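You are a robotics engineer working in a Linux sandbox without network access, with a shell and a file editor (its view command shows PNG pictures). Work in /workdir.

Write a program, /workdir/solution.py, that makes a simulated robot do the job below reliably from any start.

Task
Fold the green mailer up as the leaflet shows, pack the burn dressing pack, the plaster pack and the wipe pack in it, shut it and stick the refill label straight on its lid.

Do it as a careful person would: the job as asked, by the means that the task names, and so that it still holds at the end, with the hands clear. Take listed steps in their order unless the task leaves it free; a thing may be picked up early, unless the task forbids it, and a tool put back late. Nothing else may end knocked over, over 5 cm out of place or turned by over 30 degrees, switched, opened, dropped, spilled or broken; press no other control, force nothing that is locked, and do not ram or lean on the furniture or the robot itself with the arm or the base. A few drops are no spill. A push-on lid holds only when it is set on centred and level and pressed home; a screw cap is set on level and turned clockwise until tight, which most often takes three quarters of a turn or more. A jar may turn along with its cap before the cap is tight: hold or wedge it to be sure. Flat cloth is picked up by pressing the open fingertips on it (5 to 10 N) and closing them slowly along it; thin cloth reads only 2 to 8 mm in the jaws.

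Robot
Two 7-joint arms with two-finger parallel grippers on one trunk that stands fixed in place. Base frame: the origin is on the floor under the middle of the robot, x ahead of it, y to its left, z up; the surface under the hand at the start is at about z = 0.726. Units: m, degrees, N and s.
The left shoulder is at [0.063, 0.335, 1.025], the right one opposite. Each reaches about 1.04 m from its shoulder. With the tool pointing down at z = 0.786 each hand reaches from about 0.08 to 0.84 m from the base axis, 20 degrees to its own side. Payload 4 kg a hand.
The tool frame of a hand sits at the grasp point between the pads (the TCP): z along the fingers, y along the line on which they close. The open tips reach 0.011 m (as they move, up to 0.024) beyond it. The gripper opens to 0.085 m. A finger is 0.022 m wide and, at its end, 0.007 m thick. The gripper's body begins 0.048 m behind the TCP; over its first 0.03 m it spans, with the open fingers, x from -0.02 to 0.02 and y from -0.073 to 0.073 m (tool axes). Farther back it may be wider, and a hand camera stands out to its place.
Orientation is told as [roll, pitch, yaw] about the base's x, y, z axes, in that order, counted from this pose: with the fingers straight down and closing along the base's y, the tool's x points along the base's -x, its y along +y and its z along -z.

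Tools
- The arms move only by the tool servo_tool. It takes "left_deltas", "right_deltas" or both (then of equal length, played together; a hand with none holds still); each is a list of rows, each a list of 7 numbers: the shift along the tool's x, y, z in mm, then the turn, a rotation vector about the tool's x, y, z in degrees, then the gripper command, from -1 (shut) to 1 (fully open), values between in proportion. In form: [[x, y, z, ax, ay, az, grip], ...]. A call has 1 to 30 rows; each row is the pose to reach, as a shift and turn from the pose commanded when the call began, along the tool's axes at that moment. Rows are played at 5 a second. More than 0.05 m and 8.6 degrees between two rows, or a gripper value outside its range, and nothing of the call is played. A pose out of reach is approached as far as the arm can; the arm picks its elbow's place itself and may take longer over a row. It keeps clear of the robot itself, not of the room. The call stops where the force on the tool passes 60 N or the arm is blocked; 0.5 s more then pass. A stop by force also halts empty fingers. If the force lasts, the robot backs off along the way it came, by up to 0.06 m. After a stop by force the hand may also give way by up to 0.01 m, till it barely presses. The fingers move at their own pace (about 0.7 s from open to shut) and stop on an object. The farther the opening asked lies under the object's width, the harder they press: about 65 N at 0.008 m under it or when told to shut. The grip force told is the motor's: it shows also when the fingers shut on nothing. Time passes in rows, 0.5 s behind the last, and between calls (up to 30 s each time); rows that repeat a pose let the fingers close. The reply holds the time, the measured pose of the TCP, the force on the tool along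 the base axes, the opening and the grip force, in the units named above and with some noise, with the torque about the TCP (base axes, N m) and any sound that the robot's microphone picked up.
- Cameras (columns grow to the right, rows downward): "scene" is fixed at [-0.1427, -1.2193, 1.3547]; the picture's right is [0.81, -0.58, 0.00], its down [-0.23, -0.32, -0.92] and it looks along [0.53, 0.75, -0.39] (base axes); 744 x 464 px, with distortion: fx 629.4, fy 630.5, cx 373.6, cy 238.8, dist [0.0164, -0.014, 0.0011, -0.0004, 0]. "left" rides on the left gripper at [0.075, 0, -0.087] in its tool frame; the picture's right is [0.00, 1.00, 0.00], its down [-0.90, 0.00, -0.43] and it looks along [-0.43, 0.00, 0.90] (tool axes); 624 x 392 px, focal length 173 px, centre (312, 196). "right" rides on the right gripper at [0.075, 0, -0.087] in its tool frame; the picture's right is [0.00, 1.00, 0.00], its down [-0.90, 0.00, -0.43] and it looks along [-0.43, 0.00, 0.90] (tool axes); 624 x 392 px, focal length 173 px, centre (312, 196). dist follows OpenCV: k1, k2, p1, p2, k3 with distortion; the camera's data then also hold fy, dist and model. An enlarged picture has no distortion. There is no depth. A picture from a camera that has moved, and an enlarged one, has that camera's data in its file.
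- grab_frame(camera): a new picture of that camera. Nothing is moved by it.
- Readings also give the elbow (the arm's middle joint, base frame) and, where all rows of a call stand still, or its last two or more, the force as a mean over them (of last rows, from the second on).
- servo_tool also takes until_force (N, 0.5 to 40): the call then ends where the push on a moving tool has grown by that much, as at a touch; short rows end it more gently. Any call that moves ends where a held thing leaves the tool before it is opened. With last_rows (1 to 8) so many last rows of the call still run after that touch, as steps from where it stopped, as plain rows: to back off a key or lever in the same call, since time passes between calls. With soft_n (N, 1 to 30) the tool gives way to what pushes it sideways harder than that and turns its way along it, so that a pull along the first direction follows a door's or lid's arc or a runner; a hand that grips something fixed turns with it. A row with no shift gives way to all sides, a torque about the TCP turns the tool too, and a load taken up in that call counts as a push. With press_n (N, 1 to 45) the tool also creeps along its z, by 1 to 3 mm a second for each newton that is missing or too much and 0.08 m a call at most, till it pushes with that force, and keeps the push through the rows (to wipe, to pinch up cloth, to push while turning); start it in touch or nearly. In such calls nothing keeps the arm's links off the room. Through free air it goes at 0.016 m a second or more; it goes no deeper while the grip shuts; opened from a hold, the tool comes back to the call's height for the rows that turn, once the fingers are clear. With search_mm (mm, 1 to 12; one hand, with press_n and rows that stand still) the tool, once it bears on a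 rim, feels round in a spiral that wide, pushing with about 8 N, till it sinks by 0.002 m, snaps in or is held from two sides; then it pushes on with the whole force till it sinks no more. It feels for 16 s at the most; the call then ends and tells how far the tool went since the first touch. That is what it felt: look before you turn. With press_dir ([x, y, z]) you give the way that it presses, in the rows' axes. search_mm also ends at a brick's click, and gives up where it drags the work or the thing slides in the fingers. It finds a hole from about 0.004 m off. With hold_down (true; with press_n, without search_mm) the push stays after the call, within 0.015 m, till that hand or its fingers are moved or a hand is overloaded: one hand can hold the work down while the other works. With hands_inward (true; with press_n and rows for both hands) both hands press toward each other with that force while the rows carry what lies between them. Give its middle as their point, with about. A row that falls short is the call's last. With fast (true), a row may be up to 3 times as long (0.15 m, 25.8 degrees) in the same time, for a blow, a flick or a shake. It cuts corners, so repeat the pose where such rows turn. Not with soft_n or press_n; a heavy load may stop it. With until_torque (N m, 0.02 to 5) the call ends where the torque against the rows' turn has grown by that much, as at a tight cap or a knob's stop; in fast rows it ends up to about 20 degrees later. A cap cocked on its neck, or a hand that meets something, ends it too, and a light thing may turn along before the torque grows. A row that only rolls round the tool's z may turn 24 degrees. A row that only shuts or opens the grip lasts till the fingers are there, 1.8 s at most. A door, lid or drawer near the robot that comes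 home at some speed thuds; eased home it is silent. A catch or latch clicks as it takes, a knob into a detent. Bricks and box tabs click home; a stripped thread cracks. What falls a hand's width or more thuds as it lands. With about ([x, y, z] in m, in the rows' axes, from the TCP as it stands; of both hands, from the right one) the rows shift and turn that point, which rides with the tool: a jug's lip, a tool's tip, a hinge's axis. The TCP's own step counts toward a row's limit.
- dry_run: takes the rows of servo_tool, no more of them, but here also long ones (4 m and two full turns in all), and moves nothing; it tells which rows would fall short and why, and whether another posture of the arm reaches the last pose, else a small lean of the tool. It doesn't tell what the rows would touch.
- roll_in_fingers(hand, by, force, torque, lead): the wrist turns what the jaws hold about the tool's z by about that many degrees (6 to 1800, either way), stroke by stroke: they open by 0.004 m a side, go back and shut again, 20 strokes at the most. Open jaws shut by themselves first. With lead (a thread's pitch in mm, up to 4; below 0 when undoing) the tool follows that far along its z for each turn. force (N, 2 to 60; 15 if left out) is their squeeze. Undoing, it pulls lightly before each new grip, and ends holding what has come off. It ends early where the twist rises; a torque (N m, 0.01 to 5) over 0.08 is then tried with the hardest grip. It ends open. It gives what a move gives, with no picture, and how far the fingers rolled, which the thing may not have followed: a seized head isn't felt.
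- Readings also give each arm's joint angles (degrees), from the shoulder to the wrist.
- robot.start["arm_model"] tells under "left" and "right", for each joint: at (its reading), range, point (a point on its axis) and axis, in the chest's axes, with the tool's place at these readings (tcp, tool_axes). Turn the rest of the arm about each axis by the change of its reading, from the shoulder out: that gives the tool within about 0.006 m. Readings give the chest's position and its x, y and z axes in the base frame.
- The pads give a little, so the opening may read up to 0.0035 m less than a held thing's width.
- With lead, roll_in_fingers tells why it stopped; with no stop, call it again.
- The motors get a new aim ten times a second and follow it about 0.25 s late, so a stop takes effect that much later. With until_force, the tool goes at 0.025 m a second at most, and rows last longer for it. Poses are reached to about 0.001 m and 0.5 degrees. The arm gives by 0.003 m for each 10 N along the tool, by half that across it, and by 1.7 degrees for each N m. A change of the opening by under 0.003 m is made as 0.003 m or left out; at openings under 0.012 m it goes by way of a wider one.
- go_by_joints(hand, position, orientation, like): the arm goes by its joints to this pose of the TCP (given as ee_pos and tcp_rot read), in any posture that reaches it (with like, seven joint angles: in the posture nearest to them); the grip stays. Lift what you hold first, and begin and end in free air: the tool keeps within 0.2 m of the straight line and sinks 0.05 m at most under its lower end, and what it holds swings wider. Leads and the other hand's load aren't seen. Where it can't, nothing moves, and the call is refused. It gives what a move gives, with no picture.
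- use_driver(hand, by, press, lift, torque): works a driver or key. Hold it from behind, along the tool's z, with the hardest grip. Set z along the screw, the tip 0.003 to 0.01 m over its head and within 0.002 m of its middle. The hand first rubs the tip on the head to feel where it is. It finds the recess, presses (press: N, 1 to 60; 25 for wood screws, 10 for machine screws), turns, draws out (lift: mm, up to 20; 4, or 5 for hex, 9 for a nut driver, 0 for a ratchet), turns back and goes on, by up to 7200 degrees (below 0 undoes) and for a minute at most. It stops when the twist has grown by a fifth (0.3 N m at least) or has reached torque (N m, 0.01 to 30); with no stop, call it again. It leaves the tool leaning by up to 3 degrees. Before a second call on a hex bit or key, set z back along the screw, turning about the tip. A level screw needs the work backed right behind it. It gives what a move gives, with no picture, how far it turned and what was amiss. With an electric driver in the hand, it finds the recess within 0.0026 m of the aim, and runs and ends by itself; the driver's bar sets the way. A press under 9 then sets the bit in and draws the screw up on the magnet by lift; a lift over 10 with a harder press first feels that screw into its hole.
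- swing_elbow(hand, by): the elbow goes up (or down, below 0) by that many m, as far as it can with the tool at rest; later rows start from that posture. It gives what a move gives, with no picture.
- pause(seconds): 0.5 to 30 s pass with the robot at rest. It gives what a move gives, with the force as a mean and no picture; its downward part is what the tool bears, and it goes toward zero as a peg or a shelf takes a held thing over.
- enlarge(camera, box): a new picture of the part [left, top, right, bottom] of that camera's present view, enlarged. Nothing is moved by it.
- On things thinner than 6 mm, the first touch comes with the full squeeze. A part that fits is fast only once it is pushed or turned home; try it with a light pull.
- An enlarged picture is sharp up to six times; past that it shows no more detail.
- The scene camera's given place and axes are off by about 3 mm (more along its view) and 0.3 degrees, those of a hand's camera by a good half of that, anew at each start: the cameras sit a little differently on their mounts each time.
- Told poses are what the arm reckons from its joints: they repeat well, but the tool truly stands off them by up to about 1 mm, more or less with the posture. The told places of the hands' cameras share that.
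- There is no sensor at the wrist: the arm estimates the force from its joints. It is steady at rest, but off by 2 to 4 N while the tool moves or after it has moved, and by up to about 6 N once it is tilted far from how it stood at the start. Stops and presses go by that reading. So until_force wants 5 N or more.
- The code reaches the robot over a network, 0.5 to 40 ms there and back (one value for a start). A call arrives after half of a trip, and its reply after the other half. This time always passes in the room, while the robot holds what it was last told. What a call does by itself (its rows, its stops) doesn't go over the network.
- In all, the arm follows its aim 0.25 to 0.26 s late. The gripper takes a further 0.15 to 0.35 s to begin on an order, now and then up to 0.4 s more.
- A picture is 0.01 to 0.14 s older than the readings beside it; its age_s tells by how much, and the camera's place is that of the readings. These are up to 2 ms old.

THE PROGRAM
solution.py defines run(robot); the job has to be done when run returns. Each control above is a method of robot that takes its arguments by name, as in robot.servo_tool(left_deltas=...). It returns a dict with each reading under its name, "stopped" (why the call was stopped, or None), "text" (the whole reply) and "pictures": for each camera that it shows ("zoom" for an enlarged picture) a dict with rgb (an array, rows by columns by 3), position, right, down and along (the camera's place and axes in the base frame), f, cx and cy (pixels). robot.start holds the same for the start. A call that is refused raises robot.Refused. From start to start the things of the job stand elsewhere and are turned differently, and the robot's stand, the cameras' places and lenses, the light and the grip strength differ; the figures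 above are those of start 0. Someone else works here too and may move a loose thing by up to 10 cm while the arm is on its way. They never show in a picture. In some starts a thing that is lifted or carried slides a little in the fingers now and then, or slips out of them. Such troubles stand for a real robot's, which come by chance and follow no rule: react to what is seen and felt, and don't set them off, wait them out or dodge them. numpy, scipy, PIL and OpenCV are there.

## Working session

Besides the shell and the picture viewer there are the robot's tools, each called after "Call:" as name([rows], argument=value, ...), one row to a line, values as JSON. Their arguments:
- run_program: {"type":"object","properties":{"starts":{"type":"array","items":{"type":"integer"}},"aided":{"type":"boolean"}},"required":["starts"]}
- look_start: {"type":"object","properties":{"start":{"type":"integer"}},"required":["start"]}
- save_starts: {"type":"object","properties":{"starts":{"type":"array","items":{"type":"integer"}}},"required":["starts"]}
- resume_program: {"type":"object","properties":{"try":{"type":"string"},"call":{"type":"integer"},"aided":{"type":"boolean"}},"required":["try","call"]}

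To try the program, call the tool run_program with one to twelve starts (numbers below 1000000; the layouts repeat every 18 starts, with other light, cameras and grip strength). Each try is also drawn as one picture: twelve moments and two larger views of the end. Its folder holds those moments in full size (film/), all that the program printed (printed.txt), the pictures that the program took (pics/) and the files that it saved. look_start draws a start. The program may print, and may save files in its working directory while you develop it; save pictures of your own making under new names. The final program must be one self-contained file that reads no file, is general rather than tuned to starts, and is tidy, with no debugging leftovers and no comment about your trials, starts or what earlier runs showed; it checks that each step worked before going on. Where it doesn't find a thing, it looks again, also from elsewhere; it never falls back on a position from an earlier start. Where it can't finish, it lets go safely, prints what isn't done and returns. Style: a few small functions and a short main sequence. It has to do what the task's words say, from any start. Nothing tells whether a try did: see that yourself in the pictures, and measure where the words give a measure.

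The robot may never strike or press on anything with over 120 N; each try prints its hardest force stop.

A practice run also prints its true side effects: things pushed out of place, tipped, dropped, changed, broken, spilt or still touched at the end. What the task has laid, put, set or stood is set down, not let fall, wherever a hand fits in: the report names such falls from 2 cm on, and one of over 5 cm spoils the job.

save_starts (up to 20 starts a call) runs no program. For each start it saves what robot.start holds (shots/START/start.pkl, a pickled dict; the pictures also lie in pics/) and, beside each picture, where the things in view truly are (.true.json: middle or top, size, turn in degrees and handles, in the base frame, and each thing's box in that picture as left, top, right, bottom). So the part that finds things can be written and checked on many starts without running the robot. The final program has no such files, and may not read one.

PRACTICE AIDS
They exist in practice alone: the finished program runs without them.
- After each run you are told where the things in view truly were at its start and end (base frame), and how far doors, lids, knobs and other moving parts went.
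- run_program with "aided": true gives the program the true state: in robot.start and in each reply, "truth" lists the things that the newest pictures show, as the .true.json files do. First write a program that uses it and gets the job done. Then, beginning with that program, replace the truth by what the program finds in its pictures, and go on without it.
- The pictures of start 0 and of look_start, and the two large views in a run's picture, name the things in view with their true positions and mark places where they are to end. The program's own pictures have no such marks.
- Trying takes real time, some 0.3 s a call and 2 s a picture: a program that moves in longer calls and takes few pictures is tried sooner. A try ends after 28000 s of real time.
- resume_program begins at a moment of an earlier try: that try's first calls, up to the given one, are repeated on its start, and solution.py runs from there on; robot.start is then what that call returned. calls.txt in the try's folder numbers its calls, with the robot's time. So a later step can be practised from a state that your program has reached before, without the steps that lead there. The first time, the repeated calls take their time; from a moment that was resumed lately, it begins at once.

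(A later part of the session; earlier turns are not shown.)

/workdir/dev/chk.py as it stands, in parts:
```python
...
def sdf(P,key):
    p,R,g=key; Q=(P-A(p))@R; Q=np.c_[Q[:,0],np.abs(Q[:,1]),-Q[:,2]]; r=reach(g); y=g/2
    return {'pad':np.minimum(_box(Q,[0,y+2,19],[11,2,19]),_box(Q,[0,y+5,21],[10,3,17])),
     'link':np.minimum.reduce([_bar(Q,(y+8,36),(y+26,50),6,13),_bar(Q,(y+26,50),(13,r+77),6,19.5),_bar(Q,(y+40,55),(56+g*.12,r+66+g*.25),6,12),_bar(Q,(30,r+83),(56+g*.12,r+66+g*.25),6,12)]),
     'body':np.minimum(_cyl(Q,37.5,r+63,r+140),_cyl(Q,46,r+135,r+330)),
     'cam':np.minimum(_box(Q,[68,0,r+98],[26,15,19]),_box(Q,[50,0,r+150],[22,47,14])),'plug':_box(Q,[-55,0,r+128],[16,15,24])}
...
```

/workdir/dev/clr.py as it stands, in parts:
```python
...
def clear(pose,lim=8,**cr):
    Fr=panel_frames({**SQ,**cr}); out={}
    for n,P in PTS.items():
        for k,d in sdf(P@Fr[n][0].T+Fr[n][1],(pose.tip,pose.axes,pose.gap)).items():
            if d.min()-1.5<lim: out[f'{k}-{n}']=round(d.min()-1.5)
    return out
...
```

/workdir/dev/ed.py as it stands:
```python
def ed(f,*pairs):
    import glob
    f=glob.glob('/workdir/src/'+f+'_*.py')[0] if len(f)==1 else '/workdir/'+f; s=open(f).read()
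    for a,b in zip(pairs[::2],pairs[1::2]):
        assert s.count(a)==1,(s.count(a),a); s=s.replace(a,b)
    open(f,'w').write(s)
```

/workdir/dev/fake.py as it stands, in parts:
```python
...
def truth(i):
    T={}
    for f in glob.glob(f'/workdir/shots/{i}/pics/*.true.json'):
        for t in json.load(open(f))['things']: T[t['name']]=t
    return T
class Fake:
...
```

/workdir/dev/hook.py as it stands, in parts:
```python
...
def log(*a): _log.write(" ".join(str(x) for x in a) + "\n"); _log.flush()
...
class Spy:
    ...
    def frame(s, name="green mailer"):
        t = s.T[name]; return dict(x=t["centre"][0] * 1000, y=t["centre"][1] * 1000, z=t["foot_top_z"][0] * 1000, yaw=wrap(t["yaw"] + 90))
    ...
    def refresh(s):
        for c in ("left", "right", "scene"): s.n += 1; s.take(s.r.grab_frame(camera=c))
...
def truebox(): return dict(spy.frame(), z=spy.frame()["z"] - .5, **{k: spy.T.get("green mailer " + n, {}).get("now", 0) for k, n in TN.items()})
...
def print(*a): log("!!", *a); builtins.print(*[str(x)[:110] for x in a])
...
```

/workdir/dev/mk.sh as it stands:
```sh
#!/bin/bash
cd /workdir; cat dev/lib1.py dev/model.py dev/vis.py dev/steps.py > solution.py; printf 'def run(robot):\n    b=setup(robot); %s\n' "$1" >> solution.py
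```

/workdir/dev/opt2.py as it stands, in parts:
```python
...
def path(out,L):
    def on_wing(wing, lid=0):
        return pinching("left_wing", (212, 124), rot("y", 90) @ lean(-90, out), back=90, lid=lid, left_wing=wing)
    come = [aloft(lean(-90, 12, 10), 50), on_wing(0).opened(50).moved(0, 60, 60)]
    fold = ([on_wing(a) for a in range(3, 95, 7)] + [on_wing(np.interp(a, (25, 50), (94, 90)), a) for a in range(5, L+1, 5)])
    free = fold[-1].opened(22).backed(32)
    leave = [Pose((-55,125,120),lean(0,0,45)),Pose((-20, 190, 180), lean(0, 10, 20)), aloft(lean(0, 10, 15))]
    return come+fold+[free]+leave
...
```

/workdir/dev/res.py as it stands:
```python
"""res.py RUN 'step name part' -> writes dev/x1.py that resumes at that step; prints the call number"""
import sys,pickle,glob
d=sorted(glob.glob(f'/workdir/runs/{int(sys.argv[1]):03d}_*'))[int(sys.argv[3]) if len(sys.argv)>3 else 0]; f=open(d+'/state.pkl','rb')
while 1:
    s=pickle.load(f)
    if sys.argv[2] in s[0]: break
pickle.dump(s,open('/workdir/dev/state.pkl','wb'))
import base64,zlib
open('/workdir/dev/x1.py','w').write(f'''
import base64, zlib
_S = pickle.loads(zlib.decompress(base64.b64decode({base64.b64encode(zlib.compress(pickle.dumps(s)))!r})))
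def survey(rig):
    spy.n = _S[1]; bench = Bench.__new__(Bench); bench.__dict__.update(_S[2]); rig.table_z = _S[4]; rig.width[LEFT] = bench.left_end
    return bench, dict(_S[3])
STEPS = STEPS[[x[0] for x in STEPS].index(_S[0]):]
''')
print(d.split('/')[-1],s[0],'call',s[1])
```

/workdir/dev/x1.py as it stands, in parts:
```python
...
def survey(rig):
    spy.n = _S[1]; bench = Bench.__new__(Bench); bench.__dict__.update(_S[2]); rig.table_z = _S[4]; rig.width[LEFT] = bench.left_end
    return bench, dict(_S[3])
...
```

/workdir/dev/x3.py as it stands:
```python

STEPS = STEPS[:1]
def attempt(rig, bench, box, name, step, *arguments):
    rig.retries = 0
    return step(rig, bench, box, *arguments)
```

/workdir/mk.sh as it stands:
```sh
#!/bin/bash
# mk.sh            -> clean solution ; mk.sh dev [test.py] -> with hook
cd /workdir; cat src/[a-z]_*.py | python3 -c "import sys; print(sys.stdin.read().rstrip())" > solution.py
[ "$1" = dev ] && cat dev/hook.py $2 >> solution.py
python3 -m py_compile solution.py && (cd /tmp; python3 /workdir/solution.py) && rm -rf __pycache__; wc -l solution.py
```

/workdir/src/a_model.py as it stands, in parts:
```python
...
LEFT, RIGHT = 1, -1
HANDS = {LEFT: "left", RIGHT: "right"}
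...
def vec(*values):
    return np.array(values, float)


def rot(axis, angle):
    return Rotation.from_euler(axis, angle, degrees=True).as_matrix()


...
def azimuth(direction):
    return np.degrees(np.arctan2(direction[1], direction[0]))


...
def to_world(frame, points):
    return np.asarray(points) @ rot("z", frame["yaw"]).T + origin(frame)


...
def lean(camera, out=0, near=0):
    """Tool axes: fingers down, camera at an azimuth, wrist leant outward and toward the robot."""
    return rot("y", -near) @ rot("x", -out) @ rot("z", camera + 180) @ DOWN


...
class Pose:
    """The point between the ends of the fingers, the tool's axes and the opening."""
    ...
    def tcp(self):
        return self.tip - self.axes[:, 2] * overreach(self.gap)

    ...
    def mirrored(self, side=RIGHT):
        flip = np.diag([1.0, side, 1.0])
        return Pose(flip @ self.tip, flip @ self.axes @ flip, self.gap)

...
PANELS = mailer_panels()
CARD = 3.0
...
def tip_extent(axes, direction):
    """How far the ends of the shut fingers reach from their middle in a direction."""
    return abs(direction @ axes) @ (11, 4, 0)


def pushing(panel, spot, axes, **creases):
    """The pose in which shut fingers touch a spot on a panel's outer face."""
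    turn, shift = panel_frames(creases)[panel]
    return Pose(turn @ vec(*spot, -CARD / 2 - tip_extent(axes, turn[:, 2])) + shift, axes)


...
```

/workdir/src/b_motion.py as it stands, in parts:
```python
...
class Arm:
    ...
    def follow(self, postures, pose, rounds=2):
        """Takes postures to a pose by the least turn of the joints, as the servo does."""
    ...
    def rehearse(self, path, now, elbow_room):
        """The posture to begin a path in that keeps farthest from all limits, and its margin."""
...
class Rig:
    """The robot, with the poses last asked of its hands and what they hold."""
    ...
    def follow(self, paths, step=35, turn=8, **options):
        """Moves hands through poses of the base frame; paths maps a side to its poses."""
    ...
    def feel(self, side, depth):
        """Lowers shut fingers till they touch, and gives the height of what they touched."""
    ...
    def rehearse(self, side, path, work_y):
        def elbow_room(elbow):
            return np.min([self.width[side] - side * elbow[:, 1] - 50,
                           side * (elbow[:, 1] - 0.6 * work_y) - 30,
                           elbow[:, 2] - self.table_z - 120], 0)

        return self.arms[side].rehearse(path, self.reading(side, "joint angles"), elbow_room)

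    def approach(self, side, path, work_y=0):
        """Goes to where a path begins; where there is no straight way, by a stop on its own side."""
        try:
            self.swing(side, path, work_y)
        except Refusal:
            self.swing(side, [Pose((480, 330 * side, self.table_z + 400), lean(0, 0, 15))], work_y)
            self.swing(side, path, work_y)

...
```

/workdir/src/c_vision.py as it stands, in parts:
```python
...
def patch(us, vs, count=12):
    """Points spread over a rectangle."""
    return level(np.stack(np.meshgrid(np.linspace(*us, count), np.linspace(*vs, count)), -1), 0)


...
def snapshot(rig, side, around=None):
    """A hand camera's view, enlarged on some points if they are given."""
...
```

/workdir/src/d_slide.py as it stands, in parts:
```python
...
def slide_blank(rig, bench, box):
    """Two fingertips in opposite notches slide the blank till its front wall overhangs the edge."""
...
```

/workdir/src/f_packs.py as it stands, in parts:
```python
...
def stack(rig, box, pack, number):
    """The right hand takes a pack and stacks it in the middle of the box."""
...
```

```bash
cd /workdir && cut -c1-170 runs/083_start109/log.txt | sed 's/>> stopped in row/>>/' | head -60; echo ......; cut -c1-190 runs/083_start105/log.txt | head -40
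```

```text
1 approach/swing:378 t8 L[287,-156,348]F[0,0,-2]g85.1/0 q[26,11,12,88,2,66,-15] box[690,-58,150,0] 
2 overview/jaws:345 t10 L[284,-158,335]F[0,0,-2]g0.0/43 box[690,-58,150,0] 
3 approach/swing:378 t18 R[66,225,348]F[2,-1,-2]g85.1/0 q[32,11,20,88,-1,66,-13] box[690,-58,150,0] 
4 overview/jaws:345 t20 R[63,223,336]F[2,-1,-1]g0.0/61 box[690,-58,150,0] 
== fold the front wall after call 6
7 approach/swing:378 t27 R[-85,176,199]F[2,0,0]g0.0/61 q[6,47,-3,52,2,81,92] box[690,-58,150,0] 
8 approach/swing:378 t33 L[76,-174,200]F[1,-1,0]g0.0/43 q[12,49,-13,50,10,72,88] box[690,-58,150,0] 
9 fold_front/slide_blank:754 t34 L[76,-174,119]F[0,-1,-1]g0.0/44 R[-85,177,118]F[1,1,-1]g0.0/61 box[690,-58,150,0] 
  LOOK err [-1.2, -1.8, -0.4, -0.2]  1s
14 fold_front/slide_blank:758 t37 L[79,-173,16]F[1,-2,-2]g0.0/44 R[-83,177,16]F[0,-1,0]g0.0/61 box[690,-58,150,0] 
15 slide_blank/feel:350 t40 L[79,-173,1]F[0,-1,1]g0.0/43 box[690,-58,150,0]  >> 11 (left hand): the force on the tool changed by as much as was asked; the 
16 slide_blank/feel:350 t43 R[-83,177,-1]F[1,0,2]g0.0/61 box[690,-58,150,0]  >> 13 (right hand): the force on the tool changed by as much as was asked; the
17 fold_front/slide_blank:760 t44 L[69,-164,1]F[0,2,3]g0.0/44 R[-72,165,-1]F[1,-2,2]g0.0/61 box[690,-59,150,0] 
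18 fold_front/slide_blank:761 t51 L[-21,-151,5]F[-1,3,5]g0.0/43 R[-70,201,-1]F[3,-2,1]g0.0/61 box[638,-27,121,0] 
19 fold_front/slide_blank:761 t53 L[-47,-140,5]F[1,4,5]g0.0/43 R[-70,216,-1]F[3,-2,1]g0.0/61 box[632,-11,111,0] 
20 fold_front/slide_blank:762 t55 L[-44,-144,201]F[1,0,-1]g0.0/44 R[-72,222,199]F[0,-1,-2]g0.0/61 box[632,-11,111,0] 
  LOOK err [-2.7, -2.3, 0.0, 0.1]  3s
29 approach/swing:378 t60 R[-86,172,199]F[0,0,0]g0.0/61 q[13,28,-13,88,6,64,88] box[632,-11,111,0] 
30 approach/swing:378 t61 L[84,-170,200]F[2,-2,-1]g0.0/43 q[11,52,-14,45,11,68,88] box[632,-11,111,0] 
31 fold_front/slide_blank:754 t62 L[83,-170,121]F[1,0,-1]g0.0/44 R[-86,172,119]F[1,-1,0]g0.0/61 box[632,-11,111,0] 
  LOOK err [-2.4, -2.2, 0.0, 0.1]  1s
36 fold_front/slide_blank:758 t65 L[84,-170,19]F[0,0,-3]g0.0/43 R[-86,171,18]F[1,0,0]g0.0/60 box[632,-11,111,0] 
37 slide_blank/feel:350 t68 L[84,-170,1]F[0,-2,-1]g0.0/44 box[632,-11,111,0]  >> 12 (left hand): the force on the tool changed by as much as was asked; the
38 slide_blank/feel:350 t71 R[-86,172,-1]F[0,-1,-1]g0.0/61 box[632,-11,111,0]  >> 13 (right hand): the force on the tool changed by as much as was asked; t
39 fold_front/slide_blank:760 t73 L[74,-163,2]F[2,3,2]g0.0/44 R[-75,160,-1]F[-2,-5,3]g0.0/61 box[631,-12,111,0] 
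40 fold_front/slide_blank:761 t77 L[12,-156,4]F[2,3,4]g0.0/44 R[-72,191,-1]F[3,-3,4]g0.0/61 box[613,6,99,0] 
41 fold_front/slide_blank:762 t80 L[16,-160,201]F[1,0,1]g0.0/43 R[-75,197,199]F[1,0,-1]g0.0/61 box[613,6,99,0] 
  LOOK err [-2.2, -2.6, -0.7, -0.0]  3s
50 approach/swing:378 t85 L[82,-170,200]F[1,-2,0]g0.0/44 q[11,53,-15,44,13,68,88] box[613,6,99,0] 
51 approach/swing:378 t86 R[-87,174,199]F[1,-1,-2]g0.0/60 q[21,25,-12,93,6,62,88] box[613,6,99,0] 
52 fold_front/slide_blank:754 t88 L[83,-170,120]F[0,0,-1]g0.0/43 R[-87,174,119]F[1,0,-2]g0.0/61 box[613,6,99,0] 
  LOOK err [-1.7, -2.7, -0.7, -0.1]  1s
57 fold_front/slide_blank:758 t90 L[83,-170,19]F[1,1,-2]g0.0/44 R[-88,174,17]F[1,-2,-1]g0.0/61 box[613,6,99,0] 
58 slide_blank/feel:350 t93 L[82,-170,1]F[2,0,-1]g0.0/44 box[613,6,99,0]  >> 13 (left hand): the force on the tool changed by as much as was asked; the com
59 slide_blank/feel:350 t96 R[-88,174,-1]F[1,0,1]g0.0/61 box[613,6,99,0]  >> 12 (right hand): the force on the tool changed by as much as was asked; the co
60 fold_front/slide_blank:760 t98 L[74,-162,1]F[3,2,1]g0.0/43 R[-76,163,-1]F[0,-3,4]g0.0/61 box[612,5,99,0] 
61 fold_front/slide_blank:761 t102 L[19,-156,4]F[0,3,6]g0.0/43 R[-69,192,-1]F[2,-2,2]g0.0/60 box[610,7,98,0] rbe=1
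62 fold_front/slide_blank:762 t104 L[21,-159,202]F[0,0,0]g0.0/44 R[-72,198,200]F[0,0,-2]g0.0/61 box[610,7,98,0] 
  LOOK err [-3.0, -2.1, 0.4, -0.8]  3s
71 approach/swing:378 t109 L[80,-169,201]F[1,0,-1]g0.0/44 q[12,54,-16,43,14,69,87] box[610,7,98,0] 
72 approach/swing:378 t110 R[-84,176,200]F[1,0,0]g0.0/61 q[21,25,-14,93,7,62,87] box[610,7,98,0] 
73 fold_front/slide_blank:754 t112 L[81,-170,122]F[0,-1,1]g0.0/44 R[-84,177,120]F[1,-1,-1]g0.0/61 box[610,7,98,0] 
  LOOK err [-1.8, -2.0, 0.4, -0.7]  1s
78 fold_front/slide_blank:758 t115 L[81,-172,20]F[0,0,0]g0.0/43 R[-85,175,18]F[0,0,0]g0.0/61 box[610,7,98,0] 
79 slide_blank/feel:350 t118 L[81,-171,2]F[0,1,1]g0.0/44 box[610,7,98,0]  >> 13 (left hand): the force on the tool changed by as much as was asked; the com
80 slide_blank/feel:350 t121 R[-85,175,-1]F[2,0,0]g0.0/61 box[610,7,98,0]  >> 13 (right hand): the force on the tool changed by as much as was asked; the c
81 fold_front/slide_blank:760 t123 L[74,-162,2]F[2,2,3]g0.0/44 R[-77,162,-1]F[0,-2,3]g0.0/61 box[609,7,97,0] 
82 fold_front/slide_blank:761 t126 L[31,-156,4]F[0,4,5]g0.0/44 R[-73,185,-1]F[3,0,2]g0.0/61 box[609,7,97,0] 
83 fold_front/slide_blank:762 t129 L[34,-160,200]F[0,0,1]g0.0/43 R[-78,191,200]F[0,0,-1]g0.0/61 box[609,7,97,0] 
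  LOOK err [-2.9, -1.8, 0.3, -0.1]  3s
92 approach/swing:378 t133 L[84,-169,201]F[-1,1,-1]g0.0/43 q[11,54,-17,43,14,68,87] box[609,7,97,0] 
93 approach/swing:378 t134 R[-86,174,200]F[0,0,-1]g0.0/61 q[21,25,-14,94,6,62,87] box[609,7,97,0] 
94 fold_front/slide_blank:754 t136 L[83,-169,121]F[1,0,-1]g0.0/44 R[-86,176,120]F[0,-1,1]g0.0/61 box[609,7,97,0] 
  LOOK err [-1.8, -2.2, 0.3, -0.1]  1s
99 fold_front/slide_blank:758 t139 L[83,-170,19]F[1,0,-1]g0.0/44 R[-88,173,19]F[1,0,-1]g0.0/61 box[609,7,97,0] 
100 slide_blank/feel:350 t142 L[83,-170,1]F[1,-1,1]g0.0/43 box[609,7,97,0]  >> 12 (left hand): the force on the tool changed by as much as was asked; the c
101 slide_blank/feel:350 t145 R[-88,173,-1]F[1,0,0]g0.0/60 box[609,7,97,0]  >> 13 (right hand): the force on the tool changed by as much as was asked; the 
102 fold_front/slide_blank:760 t147 L[73,-162,1]F[3,2,1]g0.0/43 R[-78,164,-1]F[-1,-4,4]g0.0/60 box[608,7,97,0] 
103 fold_front/slide_blank:761 t150 L[31,-156,4]F[0,2,5]g0.0/44 R[-73,185,-1]F[3,0,1]g0.0/61 box[607,7,97,0] 
104 fold_front/slide_blank:762 t153 L[33,-161,202]F[1,0,-1]g0.0/44 R[-76,191,199]F[2,-1,0]g0.0/61 box[607,7,97,0] 
......
1 approach/swing:378 t9 L[-147,90,342]F[0,-1,0]g85.3/0 q[15,11,-1,88,5,66,-18] box[586,61,-36,0] 
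2 overview/jaws:345 t11 L[-144,92,329]F[0,-1,0]g0.0/54 box[586,61,-36,0] 
3 approach/swing:378 t20 R[112,-265,342]F[0,0,-2]g85.3/0 q[-20,17,-49,87,21,69,-32] box[586,61,-36,0] 
4 overview/jaws:345 t22 R[114,-264,330]F[0,0,-1]g0.0/56 box[586,61,-36,0] 
== fold the front wall after call 6
7 approach/swing:378 t29 L[-83,177,196]F[0,0,1]g0.0/54 q[-4,42,-24,66,16,76,82] box[586,61,-36,0] 
8 approach/swing:378 t34 R[86,-168,195]F[0,0,-1]g0.0/56 q[-7,50,-65,74,44,82,62] box[586,61,-36,0] 
9 fold_front/slide_blank:754 t36 L[-83,177,115]F[1,0,0]g0.0/54 R[87,-169,115]F[0,0,-1]g0.0/57 box[586,61,-36,0] 
  LOOK err [3.5, 0.5, -3.8, 0.3]  1s
14 fold_front/slide_blank:758 t38 L[-80,177,14]F[-1,1,0]g0.0/54 R[89,-169,13]F[0,0,-1]g0.0/57 box[586,61,-36,0] 
15 slide_blank/feel:350 t41 L[-79,178,-1]F[1,1,1]g0.0/54 box[586,61,-36,0]  >> stopped in row 11 (left hand): the force on the tool changed by as much as was asked; the commanded pose now li
16 slide_blank/feel:350 t43 R[88,-169,-1]F[0,-1,0]g0.0/57 box[586,61,-36,0]  >> stopped in row 10 (right hand): the force on the tool changed by as much as was asked; the commanded pose now 
17 fold_front/slide_blank:760 t45 L[-74,164,-1]F[1,2,3]g0.0/54 R[75,-162,-1]F[0,-2,2]g0.0/57 box[590,61,-36,0] 
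18 fold_front/slide_blank:761 t51 L[-71,164,-1]F[0,1,3]g0.0/54 R[74,-164,-1]F[0,0,2]g0.0/57 box[509,7,-5,0] 
19 fold_front/slide_blank:761 t54 L[-71,164,-1]F[1,2,4]g0.0/54 R[73,-164,-1]F[0,0,1]g0.0/57 box[500,-1,-1,0] 
20 fold_front/slide_blank:762 t56 L[-75,169,199]F[-2,0,-1]g0.0/54 R[79,-169,199]F[1,0,0]g0.0/57 box[499,-1,-1,0] 
  LOOK err [2.1, 0.1, -0.2, 0.2]  1s
25 approach/swing:378 t66 L[-18,230,309]F[-1,0,-1]g0.0/54 q[-33,51,-108,91,-121,-99,113] box[499,-1,-1,0] 
26 approach/swing:378 t70 R[-17,-230,309]F[1,2,-1]g0.0/56 q[-61,39,-100,101,33,63,50] box[499,-1,-1,0] 
27 fold_front/press_down:799 t73 R[52,-49,8]F[0,1,-1]g0.0/57 box[499,-1,-1,0] 
28 fold_front/press_down:800 t75 R[54,-48,7]F[-10,-7,42]g0.0/61 box[499,-1,-1,0] 
29 f/fold_front:827 t79 L[-155,29,-25]F[-1,0,-1]g0.0/54 box[500,-1,-1,0] 
30 f/fold_front:828 t85 L[-54,21,48]F[-12,1,5]g0.0/54 box[521,2,-6,37] B=38 F=49 lfe=-1 low=2 rbe=1 rfe=-1 row=6
31 f/fold_front:828 t86 L[-51,21,43]F[-21,6,13]g0.0/54 box[523,3,-6,38] F=54 lfe=0 rfe=-2
32 f/fold_front:829 t97 box[524,3,-7,38] F=55
33 f/fold_front:830 t99 L[-129,11,55]F[-1,0,-1]g0.0/54 box[512,4,-7,14] B=14 F=28 rfe=-1 row=4
34 f/fold_front:831 t102 L[-51,221,309]F[0,0,0]g0.0/54 R[-9,-235,282]F[0,1,-1]g0.0/57 box[512,4,-6,16] F=27 lfe=-1 low=0 row=0
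  LOOK err [-0.5, 1.0, -1.2, 0.0] front=39/27 2s
!! Stopped, as the front wall does not stand. Not done: fold the front wall
```

```bash
cd /workdir; cut -c1-220 dev/clr.py | head -50
```

```text
"""clearance of a left-hand Pose to the mailer's panels: clear(pose, creases)"""
import sys; sys.path.insert(0,'/workdir/dev')
import glob
exec(''.join(open(f).read() for f in sorted(glob.glob('/workdir/src/[a-z]_*.py'))))
A=np.array
src=open('/workdir/dev/chk.py').read(); exec(src[src.index('def _pts'):src.index('def clear')].replace('reach(g)','overreach(g)'))
SQ={k:90 for k in PANELS if k not in('lid','tuck')}
def clear(pose,lim=8,**cr):
    Fr=panel_frames({**SQ,**cr}); out={}
    for n,P in PTS.items():
        for k,d in sdf(P@Fr[n][0].T+Fr[n][1],(pose.tip,pose.axes,pose.gap)).items():
            if d.min()-1.5<lim: out[f'{k}-{n}']=round(d.min()-1.5)
    return out
def span(pose,x,y):
    return round(np.linalg.norm(pose.tcp()-285*pose.axes[:,2]+(x,y,726)-(63,335,1025)))
```

```bash
cd /workdir && sed -n '/^def _pts/,/^def clear/p' dev/chk.py | cut -c1-260; for d in runs/080_start* runs/077_start*; do echo "$(basename $d | cut -c10-) $(grep -m1 'press_down:80[0-9].*F\[.*,[34][0-9]\]' $d/log.txt | grep -o '[LR]\[[^g]*') $(grep -m1 'fold_front:82[5-9].*F=' $d/log.txt | grep -o 'box.* F=[0-9]*')"; done | paste - - 
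```

```text
def _pts(poly):
    P=A(poly,float); out=[]
    for a,b in zip(P,np.roll(P,-1,0)): out+=list(np.linspace(a,b,int(np.linalg.norm(b-a)/2)+2))
    for u in np.arange(P[:,0].min(),P[:,0].max(),3):
        for v in np.arange(P[:,1].min(),P[:,1].max(),3):
            if cv2.pointPolygonTest(P.astype('f4'),(u,v),False)>0: out.append((u,v))
    return np.c_[A(out),np.zeros(len(out))]
PTS={n:_pts(p[3]) for n,p in PANELS.items()}
def _box(Q,c,h):
    d=np.abs(Q-c)-h; return np.linalg.norm(np.maximum(d,0),axis=1)+np.minimum(d.max(1),0)
def _bar(Q,a,b,r,hx):
    a,b=A(a,float),A(b,float); q=Q[:,1:]; t=np.clip((q-a)@(b-a)/((b-a)@(b-a)),0,1); d=np.c_[np.linalg.norm(q-a-t[:,None]*(b-a),axis=1)-r,np.abs(Q[:,0])-hx]
    return np.linalg.norm(np.maximum(d,0),axis=1)+np.minimum(d.max(1),0)
def _cyl(Q,r,s0,s1):
    d=np.c_[np.hypot(Q[:,0],Q[:,1])-r,np.abs(Q[:,2]-(s0+s1)/2)-(s1-s0)/2]; return np.linalg.norm(np.maximum(d,0),axis=1)+np.minimum(d.max(1),0)
def sdf(P,key):
    p,R,g=key; Q=(P-A(p))@R; Q=np.c_[Q[:,0],np.abs(Q[:,1]),-Q[:,2]]; r=reach(g); y=g/2
    return {'pad':np.minimum(_box(Q,[0,y+2,19],[11,2,19]),_box(Q,[0,y+5,21],[10,3,17])),
     'link':np.minimum.reduce([_bar(Q,(y+8,36),(y+26,50),6,13),_bar(Q,(y+26,50),(13,r+77),6,19.5),_bar(Q,(y+40,55),(56+g*.12,r+66+g*.25),6,12),_bar(Q,(30,r+83),(56+g*.12,r+66+g*.25),6,12)]),
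     'body':np.minimum(_cyl(Q,37.5,r+63,r+140),_cyl(Q,46,r+135,r+330)),
     'cam':np.minimum(_box(Q,[68,0,r+98],[26,15,19]),_box(Q,[50,0,r+150],[22,47,14])),'plug':_box(Q,[-55,0,r+128],[16,15,24])}
def clear(key,ang,lim=8):
71 R[52,-49,7]F[-13,-7,42] box[500,-38,-1,0] F=131	73 L[51,51,8]F[-11,7,42] box[536,-6,1,0] F=122
74 R[48,-52,7]F[-12,-4,43] box[531,-55,-6,0] F=129	76 R[51,-51,8]F[-9,-7,43] box[500,-121,-6,0] F=133
77 R[51,-52,8]F[-8,-4,42] box[507,-15,4,0] F=129	78 R[51,-51,7]F[-11,-9,43] box[505,2,-4,0] F=129
79 L[52,49,7]F[-12,6,42] box[503,1,4,0] F=133	80 L[54,49,8]F[-15,8,44] box[524,5,6,0] F=133
82 R[51,-48,8]F[-6,-1,44] box[526,-55,-4,0] F=126	83 L[51,50,7]F[-7,9,42] box[524,-6,-3,0] F=128
86 L[49,51,7]F[-10,6,42] box[498,92,5,0] F=133	88 R[50,-50,7]F[-13,-10,44] box[483,-4,-7,0] F=129
54 R[49,-48,8]F[-10,-4,37] box[509,-130,-7,0] F=129	57 R[52,-51,8]F[-11,-6,35] box[500,-23,-8,0] F=132
59 R[53,-50,8]F[-7,-4,36] box[510,-13,2,0] F=126	60 R[51,-50,7]F[-11,-6,36] box[507,3,-5,0] F=127
61 L[50,48,7]F[-10,6,35] box[503,0,5,0] F=130	63 R[50,-50,7]F[-10,-8,35] box[504,-36,-4,0] F=128
64 R[53,-51,8]F[-4,-3,36] box[525,-63,-5,0] F=128	65 R[53,-50,7]F[-10,-6,36] box[543,6,-15,32] B=32 F=55
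66 L[50,49,7]F[-10,9,36] box[536,0,0,0] F=133	67 L[51,51,7]F[-2,5,35] box[505,70,7,0] F=129
69 L[48,53,8]F[-5,3,36] box[510,-4,0,0] F=128	70 R[52,-50,7]F[-8,-7,34] box[483,-4,-7,0] F=131
```

```bash
cd /workdir && cat > /tmp/c.py <<'E'
exec(open('/workdir/dev/clr.py').read())
pressing=lean(-90,30)
G=np.stack(np.meshgrid(np.arange(-120,140,3.),np.arange(-200,120,3.),np.arange(0,330,3.)),-1).reshape(-1,3)
for u in (50,44,40,36,30):
    press=Pose((u,50,CARD+1+tip_extent(pressing,vec(0,0,1))),pressing)
    flat={k:0 for k in PANELS}
    o={}
    for a in (110,120,130,140,146):
        for k,v in clear(press,25,**{**flat,'front':a}).items():
            if 'front' in k: o[k]=min(v,o.get(k,99))
    m=press.mirrored(); S=sdf(G,(m.tip,m.axes,0)); hh={}
    for a in (120,146):
        l=pushing("front",(-119,30),lean(0,0,15),front=a)
        for k,d in S.items():
            P=G[d<0.5]
            for k2,d2 in sdf(P,(l.tip,l.axes,0)).items():
                if d2.min()<25: hh[k+'-'+k2]=min(round(d2.min()),hh.get(k+'-'+k2,99))
    print(u,o,hh)
E
python3 /tmp/c.py
```

```text
50 {'link-front': 12, 'link-left_front_ear': 17} {}
44 {'link-front': 8, 'link-left_front_ear': 12} {}
40 {'link-front': 4, 'link-left_front_ear': 10} {}
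36 {'link-front': 1, 'link-left_front_ear': 7} {}
30 {'link-front': -1, 'link-left_front_ear': 5} {}
```

```bash
cd /workdir && python3 - <<'E'
import sys; sys.path.insert(0,'dev')
from ed import ed
ed('e', "press = Pose((50, 50, CARD", "press = Pose((43, 50, CARD")
E
python3 dev/res.py 83 'fold the front' 1; cat >> dev/x1.py <<'E'
def test(robot):
    rig = Rig(robot); bench, box = survey(rig); spy.refresh()
    def notch_pose(frame, side, notch, slack, height, cam=-90, free=640):
        corner = to_world(frame, (*side * notch, height))
        reach = corner[:2] - (63, 335 * side)
        axes = rot("z", azimuth(reach)) @ lean((cam if side == LEFT else 90), 0, max(np.linalg.norm(reach) - free, 0) / 5.5)
        ways = rot("z", frame["yaw"]).T * vec(*np.sign(side * notch), 1)[:, None]
        return Pose(corner + (tip_extent(axes, ways) + (slack, slack, 0)) @ ways, axes)
    notch = vec(61.5, -151.5); first = True
    for name, kw, slack, h, step in (("base", {}, 1.2, -1, 9), ("slow", {}, 1.2, -1, 3), ("nolean", dict(free=700), 1.2, -1, 9), ("deep", {}, 1.2, -3, 9), ("slack", {}, 3, -1, 9)):
        log("##", name)
        box.update({k: v for k, v in truebox().items() if k in ("x", "y", "yaw")})
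        F = lambda *stops: {s: [notch_pose({**box, **f}, s, notch, *r, **kw) for f, *r in stops] for s in HANDS}
        if first:
            for s in (RIGHT, LEFT): rig.approach(s, F((box, 12, 200), (box, 12, 0))[s], box["y"])
        rig.follow(F((box, 12, 18)))
        if first: rig.table_z = box["z"] = np.mean([rig.feel(side, 38) for side in HANDS]); first = False
        rig.follow(F((box, 12, h), (box, slack, h)), step=5)
        if name == "base": snapshot(rig, LEFT, to_world(box, patch((50, 90), (-185, -140))))
        for a in (4, 8):
            rig.follow(F((dict(yaw=box["yaw"] - a), slack, h)), step=step)
            if name == "base": snapshot(rig, LEFT, to_world(box, patch((30, 90), (-185, -140))))
        rig.follow(F((dict(yaw=box["yaw"] - 8), 6, 1), (dict(yaw=box["yaw"] - 8), 6, 20)))
E
./mk.sh dev dev/x1.py
```

```text
083_start109 fold the front wall call 6
1482 solution.py
```

Call:
resume_program(try="083_start109", call=6, aided=true)

```text
start 109: the program ran to its end; ended at 70 s after 38 calls; force stops 0; side effects: none; picture: runs/084_start109/film.png
truly, at the start (base frame, m): green mailer middle [0.69, -0.058, 0.73], turned 60.0 degrees; burn dressing pack middle [0.617, -0.412, 0.74], turned 53.0 degrees; green mailer inside top [0.687, -0.056, 0.731], turned 60.0 degrees; plaster pack middle [0.683, -0.462, 0.74], turned 51.0 degrees; wipe pack middle [0.549, -0.361, 0.74], turned 55.0 degrees; refill label middle [0.673, 0.366, 0.803], turned -69.0 degrees; refill tray middle [0.617, -0.412, 0.735], turned 53.0 degrees; green mailer tuck flap middle [0.447, 0.084, 0.73], turned to -0.0 degrees (shut 90.0, open 0.0); green mailer lid middle [0.526, 0.038, 0.73], turned to 0.0 degrees (shut 90.0, open 0.0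); green mailer left lid wing middle [0.469, -0.059, 0.73], turned to 0.0 degrees (shut 90.0, open 0.0); green mailer right lid wing middle [0.582, 0.136, 0.73], turned to 0.0 degrees (shut 90.0, open 0.0); green mailer back wall middle [0.607, -0.01, 0.73], turned to -0.0 degrees (shut 90.0, open 0.0); green mailer left inner wall middle [0.585, -0.238, 0.73], turned to 0.0 degrees (shut 90.0, open 0.0); green mailer left back ear middle [0.547, -0.116, 0.73], turned to 0.0 degrees (shut 90.0, open 0.0); green mailer right back ear middle [0.67, 0.095, 0.73], turned to 0.0 degrees (shut 90.0, open 0.0); green mailer left wall top middle [0.604, -0.206, 0.73], turned to 0.0 degrees (shut 90.0, open 0.0)
truly, at the end (base frame, m): green mailer middle [0.659, -0.04, 0.73], turned 33.0 degrees; burn dressing pack middle [0.617, -0.413, 0.74], turned 53.0 degrees; green mailer inside top [0.657, -0.037, 0.732], turned 33.0 degrees; plaster pack middle [0.683, -0.462, 0.74], turned 51.0 degrees; wipe pack middle [0.548, -0.362, 0.74], turned 55.0 degrees; refill label middle [0.673, 0.366, 0.803], turned -69.0 degrees; green mailer left front ear middle [0.608, -0.186, 0.73], turned to 0.0 degrees (shut 90.0, open 0.0); green mailer right back ear middle [0.711, 0.106, 0.73], turned to 0.0 degrees (shut 90.0, open 0.0); green mailer right wall top middle [0.803, 0.053, 0.73], turned to 0.2 degrees (shut 90.0, open 0.0); green mailer right inner wall middle [0.834, 0.073, 0.73], turned to 0.2 degrees (shut 90.0, open 0.0); green mailer left wall top middle [0.516, -0.133, 0.73], turned to 0.0 degrees (shut 90.0, open 0.0); green mailer right outer wall middle [0.771, 0.032, 0.73], turned to -0.0 degrees (shut 90.0, open 0.0); green mailer left outer wall middle [0.548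, -0.113, 0.73], turned to -0.0 degrees (shut 90.0, open 0.0); green mailer left inner wall middle [0.485, -0.153, 0.73], turned to 0.0 degrees (shut 90.0, open 0.0); green mailer right lid wing middle [0.65, 0.181, 0.73], turned to 0.0 degrees (shut 90.0, open 0.0); green mailer front wall middle [0.711, -0.121, 0.73], turned to 0.0 degrees (shut 90.0, open 0.0)
truly, parts that move: green mailer tuck flap turns from 90 (shut) to 0 (open) degrees: -0 at the start, -0 to -0 on the way, -0 at the end; green mailer lid turns from 90 (shut) to 0 (open) degrees: 0 at the start, 0 to 0 on the way, 0 at the end; green mailer left lid wing turns from 90 (shut) to 0 (open) degrees: 0 at the start, 0 to 0 on the way, 0 at the end; green mailer right lid wing turns from 90 (shut) to 0 (open) degrees: 0 at the start, 0 to 0 on the way, 0 at the end; green mailer back wall turns from 90 (shut) to 0 (open) degrees: -0 at the start, -0 to -0 on the way, -0 at the end; green mailer left inner wall turns from 90 (shut) to 0 (open) degrees: 0 at the start, 0 to 0 on the way, 0 at the end; green mailer left back ear turns from 90 (shut) to 0 (open) degrees: 0 at the start, 0 to 0 on the way, 0 at the end; green mailer right back ear turns from 90 (shut) to 0 (open) degrees: 0 at the start, 0 to 0.1 on the way, 0 at the end
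```

```bash
cd /workdir && cut -c1-130 runs/084_start109/log.txt | sed 's/>>.*//' | head -60
```

```text
## base
10 approach/swing:378 t26 R[-84,174,199]F[1,-1,-1]g0.0/60 q[6,48,-3,52,2,81,92] box[690,-58,150,0] 
11 approach/swing:378 t32 L[80,-175,199]F[-1,0,1]g0.0/43 q[12,49,-13,50,10,73,88] box[690,-58,150,0] 
12 run/test:1475 t33 L[79,-175,18]F[0,0,0]g0.0/44 R[-84,174,17]F[1,0,-1]g0.0/61 box[690,-58,150,0] 
13 test/feel:350 t36 L[79,-175,1]F[1,-1,1]g0.0/43 box[690,-58,150,0]  
14 test/feel:350 t39 R[-83,175,-1]F[1,-1,1]g0.0/61 box[690,-58,150,0]  
15 run/test:1477 t41 L[69,-164,1]F[0,1,3]g0.0/43 R[-73,165,-1]F[2,-3,2]g0.0/61 box[691,-57,150,0] 
18 run/test:1480 t42 L[65,-164,3]F[-3,1,6]g0.0/44 R[-73,164,-1]F[4,-2,2]g0.0/61 box[689,-57,147,0] 
21 run/test:1480 t43 L[57,-167,4]F[-4,1,6]g0.0/44 R[-75,163,-1]F[3,-1,4]g0.0/61 box[683,-55,144,0] 
24 run/test:1482 t44 L[61,-173,20]F[2,-1,0]g0.0/43 R[-80,168,19]F[1,0,-1]g0.0/61 box[683,-55,144,0] 
## slow
25 run/test:1475 t45 L[80,-175,18]F[1,-1,-1]g0.0/43 R[-84,174,18]F[1,1,0]g0.0/61 box[683,-55,144,0] 
26 run/test:1477 t47 L[70,-166,1]F[-2,2,3]g0.0/44 R[-74,164,-1]F[2,-4,2]g0.0/61 box[683,-55,144,0] 
27 run/test:1480 t48 L[60,-167,4]F[-4,2,6]g0.0/43 R[-74,164,-1]F[4,-3,2]g0.0/61 box[678,-53,142,0] 
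28 run/test:1480 t50 L[49,-171,4]F[-4,1,6]g0.0/43 R[-74,164,-1]F[4,-4,2]g0.0/61 box[673,-50,140,0]  dressing[617,-413,740,53,0] wi
29 run/test:1482 t51 L[52,-176,20]F[-1,0,-2]g0.0/44 R[-77,170,19]F[1,0,-2]g0.0/60 box[673,-50,140,0]  wipe[548,-362,740,55,0]
## nolean
30 run/test:1475 t52 L[81,-175,17]F[0,-1,-1]g0.0/43 R[-84,173,17]F[0,0,-1]g0.0/61 box[673,-50,140,0] 
31 run/test:1477 t54 L[73,-163,0]F[-2,2,4]g0.0/43 R[-77,163,-1]F[1,-2,1]g0.0/61 box[674,-49,139,0] 
32 run/test:1480 t55 L[73,-164,0]F[-3,2,3]g0.0/43 R[-75,163,-1]F[3,-2,2]g0.0/61 box[674,-50,136,0] 
33 run/test:1480 t56 L[73,-164,0]F[-3,4,4]g0.0/44 R[-74,163,-1]F[4,-3,1]g0.0/60 box[674,-50,132,0] 
34 run/test:1482 t57 L[77,-169,20]F[0,-2,0]g0.0/43 R[-79,167,20]F[1,1,-2]g0.0/61 box[674,-50,132,0] 
## deep
35 run/test:1475 t59 L[82,-175,19]F[0,-2,0]g0.0/43 R[-85,172,18]F[2,1,-1]g0.0/60 box[674,-50,132,0] 
36 run/test:1477 t61 L[71,-167,1]F[2,2,6]g0.0/44 R[-77,164,-1]F[1,-5,6]g0.0/61 box[674,-49,132,0] 
37 run/test:1480 t62 L[63,-168,4]F[-4,2,8]g0.0/43 R[-76,161,-1]F[4,-4,3]g0.0/61 box[671,-48,130,0] 
38 run/test:1480 t63 L[51,-172,5]F[-6,2,7]g0.0/44 R[-75,162,-1]F[4,-5,2]g0.0/61 box[666,-44,128,0] 
39 run/test:1482 t64 L[55,-176,21]F[1,-1,-1]g0.0/43 R[-77,168,19]F[1,0,-2]g0.0/61 box[666,-44,128,0] 
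## slack
40 run/test:1475 t65 L[83,-175,18]F[0,0,-2]g0.0/43 R[-85,171,17]F[0,0,0]g0.0/61 box[666,-44,128,0] 
41 run/test:1477 t67 L[74,-167,1]F[2,1,2]g0.0/43 R[-76,163,-1]F[1,-1,1]g0.0/61 box[666,-44,128,0] 
42 run/test:1480 t68 L[69,-168,3]F[-1,0,4]g0.0/52 R[-75,161,-1]F[3,-2,2]g0.0/61 box[664,-44,125,0] 
43 run/test:1480 t69 L[59,-172,4]F[-4,1,6]g0.0/43 R[-75,162,-1]F[3,-2,2]g0.0/60 box[660,-40,123,0] 
44 run/test:1482 t70 L[61,-176,21]F[0,0,0]g0.0/44 R[-77,164,19]F[2,-1,-1]g0.0/61 box[659,-40,123,0] 
```

```bash
cd /workdir && python3 - <<'E'
import sys; sys.path.insert(0,'dev')
from ed import ed
ed('d', '''    """The pose, in the base frame, of a fingertip in a corner between an ear and a side wall."""
    corner = to_world(frame, (*side * notch, height))
    reach = corner[:2] - (63, 335 * side)
    axes = rot("z", azimuth(reach)) @ lean(-90 * side, 0, max(np.linalg.norm(reach) - 640, 0) / 5.5)
    ways = rot("z", frame["yaw"]).T * vec(*np.sign(side * notch), 1)[:, None]
''', '''    """The pose, in the base frame, of a fingertip in a corner between an ear and a side wall.

    To reach far, the wrist leans over the blank: a finger that leans away would ride up on it.
    """
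    corner = to_world(frame, (*side * notch, height))
    ways = rot("z", frame["yaw"]).T * vec(*np.sign(side * notch), 1)[:, None]
    wrist = corner + (0, 0, 309) - (63, 335 * side, 1025)
    span, outward = np.linalg.norm(wrist), (ways[:2] @ wrist).clip(1) @ ways[:2]
    tilt = np.clip((span - 690) / 5.4 * span / np.linalg.norm(outward), 0, 22)
    camera = frame["yaw"] + 180 * (notch[1] < 0) - azimuth(outward)
    axes = rot("z", azimuth(outward)) @ lean(camera, 0, tilt)
''')
E
./mk.sh dev dev/x3.py; python3 dev/fake.py 0 1 4 5 14 15 2>&1 | cut -c1-250 | tail; cut -c1-200 dev/fake.py | head -60
```

```text
1463 solution.py
0 [(501, -125), (536, -125), (541, -120), (520, -212), (630, -44), (555, -44)] 492.0 roll_side-1/r:-11,q4,w384,l[989]
1 [(521, 7), (556, 7), (600, 0), (600, -32), (630, -44), (555, -44)] 648.0 
4 [(502, -117), (537, -117), (541, -120), (520, -212), (630, -44), (555, -44)] 518.4399999999987 
5 [(506, -19), (541, -19), (600, 0), (563, -96), (630, -44), (555, -44)] 596.0 
14 [(489, 182), (524, 182), (576, 80), (600, 0), (630, 24), (555, 8)] 768.0 fold_front/r:-159,q4,w790,l[768]
15 [(500, -1), (535, -1), (600, 0), (600, -48), (630, -44), (555, -44)] 652.0 
"""offline kinematic fake robot"""
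import sys,os,pickle,json,glob
src=open('/workdir/solution.py').read().split('# ======== DEV HOOK')[0]; exec(compile(src,'solution.py','exec'))
import inspect
def truth(i):
    T={}
    for f in glob.glob(f'/workdir/shots/{i}/pics/*.true.json'):
        for t in json.load(open(f))['things']: T[t['name']]=t
    return T
class Fake:
    class Refused(Exception): pass
    def __init__(s,i):
        s.start=pickle.load(open(f'/workdir/shots/{i}/start.pkl','rb')); s.r=dict(s.start,text='',stopped=None); s.arms={HANDS[k]:Arm(s.start,k) for k in HANDS}; s.worst={}; s.step=''
    def set(s,h,p,R,g):
        pose=Pose(p+R[:,2]*overreach(0),R,0); q,el,miss=s.arms[h].follow(vec(s.r[h+'_joint angles']),pose,3); q=q[0]; L=s.arms[h].limits
        sp=np.minimum(q-L[:,0],L[:,1]-q); w=p-R[:,2]*285-(63,335*s.arms[h].side,1025)
        m=sp.min() if miss[0]<3 else -miss[0]; k=(s.step,h[0])
        if m<s.worst.get(k,(99,))[0]:
            ln=[x.lineno for x in inspect.stack(0) if x.filename=='solution.py' and x.function not in('call','play','follow','move','prepare','approach','pinch','release')][:1]
            s.worst[k]=(round(m),f'q{sp.argmin()+1}',f'w{np.linalg.norm(w):.0f}',f'l{ln}')
        s.r.update({h+'_joint angles':q.clip(*L.T).tolist(),h+'_ee_pos':p/1000,h+'_tcp_rot':Rotation.from_matrix(R@DOWN).as_euler('xyz',degrees=True),h+'_finger_gap':max(g,3)/1000,h+'_grasp_force':5})
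    def servo_tool(s,**kw):
        for h in('left','right'):
            p,R=vec(*s.r[h+'_ee_pos'])*1000,rot('xyz',s.r[h+'_tcp_rot'])@DOWN; last=np.zeros(7)
            assert len(kw.get(h+'_deltas',[]))<=30
            for d in kw.get(h+'_deltas',[]):
                d=vec(*d); assert np.linalg.norm((d-last)[:3])<50,'row too long'; last=d
                s.set(h,p+R@d[:3],R@Rotation.from_rotvec(d[3:6],degrees=True).as_matrix(),(d[6]+1)*42.5)
        return dict(s.r,text='click')
    def go_by_joints(s,hand,position,orientation,like):
        s.r[hand+'_joint angles']=like; s.set(hand,vec(*position)*1000,rot('xyz',orientation)@DOWN,s.r[hand+'_finger_gap']*1000); return dict(s.r)
    def pause(s,seconds): return dict(s.r)
    def grab_frame(s,camera): return dict(s.r)
def look(rig,box,**c):
    box.update(c); f=inspect.stack(0)[1]
Rig.feel=lambda s,side,d:s.table_z
def find_pack(rig,bench,box,n): return see_pack(None,box,n,None)
def see_pack(view,box,n,allowed):
    t=T[('burn dressing pack','plaster pack','wipe pack')[n]]; x,y=vec(*t['centre'][:2])*1000; o=azimuth((x-63,y+335))+25*(box["y"]-y<300)
    return dict(x=x,y=y,z=box['z']+4,yaw=o+wrap(t['yaw']-o,180))
def find_label(rig,bench,box):
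    t=T['refill label']; return dict(x=t['centre'][0]*1000,y=t['centre'][1]*1000,z=box['z']+75,yaw=t['yaw']+90)
def find_printed(*a): return True
def see_label(rig,z,a): return find_label(0,0,box)
def measure_label(rig,side,e,*a): return e
if __name__=='__main__':
  for i in map(int,sys.argv[1:]):
    r=Fake(i); T=truth(i); rig=Rig(r); bench,box=survey(rig); pl=[]
    for name,step,*a in STEPS:
        r.step=step.__name__+''.join(map(str,a)); step(rig,bench,box,*a); p=(round(box['x']),round(box['y']))
        if p not in pl: pl.append(p)
    print(i,pl,bench.left_end,' '.join(f"{k[0]}/{k[1]}:{','.join(map(str,v))}" for k,v in r.worst.items() if v[0]<4),flush=True)
```

```bash
cd /workdir && cat > dev/t12.py <<'E'
import sys; ids=sys.argv[1:]; sys.argv=sys.argv[:1]; __name__='x'
exec(open('/workdir/dev/fake.py').read())
_ap=Rig.approach
def ap(s,side,path,y=0):
    if len(path)>5:
        sp=[round(np.linalg.norm(p.tcp()-285*p.axes[:,2]-(63,335*side,1025))) for p in path]; tl=[round(np.degrees(np.arccos(-p.axes[2,2]))) for p in path]
        k=[0,1,*range(7,len(path)-3,5),-3,-1]
        print('  ',HANDS[side][0],'m',round(s.rehearse(side,path,y)[1]),' '.join(f"({path[i].tip[0]:.0f},{path[i].tip[1]:.0f}){sp[i]}/{tl[i]}" for i in k))
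    _ap(s,side,path,y)
Rig.approach=ap
for i in map(int,ids):
    r=Fake(i); T=truth(i); rig=Rig(r); bench,box=survey(rig); print(i,[round(box[k]) for k in ('x','y','yaw')]); slide_blank(rig,bench,box); print('  ',r.worst)
E
python3 dev/t12.py 14 1 4
```

```text
14 [654, 226, -121]
   l m 19 (554,386)536/0 (554,386)494/0 (542,379)481/0 (485,339)422/0 (437,300)375/0 (432,305)370/0 (432,305)424/0
   r m -99 (753,67)773/22 (753,67)750/22 (733,90)750/22 (761,131)763/22 (759,174)767/22 (764,169)768/22 (764,169)790/22/workdir/dev/t12.py:6: RuntimeWarning: invalid value encountered in arccos
  sp=[round(np.linalg.norm(p.tcp()-285*p.axes[:,2]-(63,335*side,1025))) for p in path]; tl=[round(np.degrees(np.arccos(-p.axes[2,2]))) for p in path]
Traceback (most recent call last):
  File "/workdir/dev/t12.py", line 12, in <module>
    r=Fake(i); T=truth(i); rig=Rig(r); bench,box=survey(rig); print(i,[round(box[k]) for k in ('x','y','yaw')]); slide_blank(rig,bench,box); print('  ',r.worst)
                                                                                                                 ~~~~~~~~~~~^^^^^^^^^^^^^^^
  File "solution.py", line 759, in slide_blank
    rig.approach(side, paths[side], box["y"])
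    ~~~~~~~~~~~~^^^^^^^^^^^^^^^^^^^^^^^^^^^^^
  File "/workdir/dev/t12.py", line 6, in ap
    sp=[round(np.linalg.norm(p.tcp()-285*p.axes[:,2]-(63,335*side,1025))) for p in path]; tl=[round(np.degrees(np.arccos(-p.axes[2,2]))) for p in path]
                                                                                              ~~~~~^^^^^^^^^^^^^^^^^^^^^^^^^^^^^^^^^^^^^
ValueError: cannot convert float NaN to integer
```

```bash
cd /workdir && sed -i 's/np.linalg.norm(outward), 0, 22)/np.linalg.norm(outward), 0, 38)/' src/d_slide.py && sed -i 's/np.arccos(-p.axes\[2,2\])/np.arccos(min(1,-p.axes[2,2]))/' dev/t12.py && ./mk.sh dev dev/x3.py && python3 dev/t12.py 14 1 4; python3 dev/t12.py 0 2 3 5 6 7 8 9 10 11 12 13 15 16 17 | grep -v "{" | cut -c1-12 | paste -s | sed 's/[\t ]\+/ /g; s/([0-9,]*//g'
```

```text
1463 solution.py
14 [654, 226, -121]
   l m 19 (554,386)536/0 (554,386)494/0 (542,379)481/0 (485,339)422/0 (437,300)375/0 (432,305)370/0 (432,305)424/0
   r m -16 (752,68)742/38 (752,68)730/38 (732,90)732/38 (761,131)721/38 (758,174)711/38 (764,169)711/38 (764,169)724/38
   l m 13 (760,332)703/5 (760,332)697/0 (749,321)687/0 (690,363)627/0 (627,417)570/0 (546,383)485/0 (454,358)391/0 (405,333)342/0 (400,338)337/0 (400,338)396/0
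   r m 22 (436,142)640/0 (436,142)606/0 (447,153)621/0 (460,104)592/0 (498,96)612/0 (531,37)598/0 (555,27)611/0 (572,30)626/0 (577,25)628/0 (577,25)661/0
   {('', 'l'): (19, 'q4', 'w337', 'l[768]'), ('', 'r'): (-7, 'q4', 'w742', 'l[378]')}
1 [689, -56, 150]
   r m 22 (677,-244)656/0 (677,-244)621/0 (682,-221)629/0 (595,-217)545/0 (521,-197)478/0 (459,-148)438/0 (444,-141)427/0 (444,-141)477/0
   l m 22 (699,131)676/31 (700,131)669/0 (712,124)679/3 (741,97)684/14 (765,48)689/18 (772,-0)692/20 (776,-6)695/20 (776,-6)690/26
   r m 20 (771,-169)696/12 (771,-169)698/6 (761,-158)691/6 (712,-196)664/0 (661,-212)610/0 (574,-204)528/0 (478,-171)446/0 (432,-142)417/0 (427,-146)410/0 (427,-146)461/0
   l m 22 (449,22)540/0 (449,22)497/0 (459,11)512/0 (485,66)501/0 (536,111)524/0 (568,143)540/0 (590,156)556/0 (610,156)576/0 (615,160)579/0 (615,160)616/0
   {('', 'l'): (36, 'q6', 'w676', 'l[378]'), ('', 'r'): (31, 'q4', 'w410', 'l[768]')}
4 [590, -164, 58]
   r m 19 (688,-324)659/0 (688,-324)625/0 (677,-285)616/0 (552,-290)491/0 (508,-289)448/0 (440,-283)380/0 (413,-265)356/0 (407,-270)351/0 (407,-270)408/0
   l m 22 (492,-4)586/0 (492,-4)547/0 (488,5)538/0 (468,46)497/0 (537,57)550/0 (578,35)597/0 (592,31)610/0 (597,35)613/0 (597,35)647/0
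   {('', 'l'): (38, 'q6', 'w647', 'l[768]'), ('', 'r'): (21, 'q4', 'w351', 'l[768]')}
0 [610, -88, r m 22  l m 22  2 [593, -79, r m 22  l m 22  3 [561, -16, r m 22  l m 22  5 [603, 14, l m 22  r m 22  6 [569, 3, - l m 22  r m 22  7 [558, 84, l m 22  r m 22  8 [583, 34, l m 22  r m 22  9 [562, -25, r m 22  l m 22  10 [584, -60 r m 21  l m 22  11 [582, -24 r m 22  l m 22  12 [618, 78, l m 22  r m 22  13 [588, 102 l m 22  r m 22  15 [587, 60, l m 22  r m 22  16 [562, -18 r m 22  l m 21  17 [572, -19 r m 22  l m 22 
```

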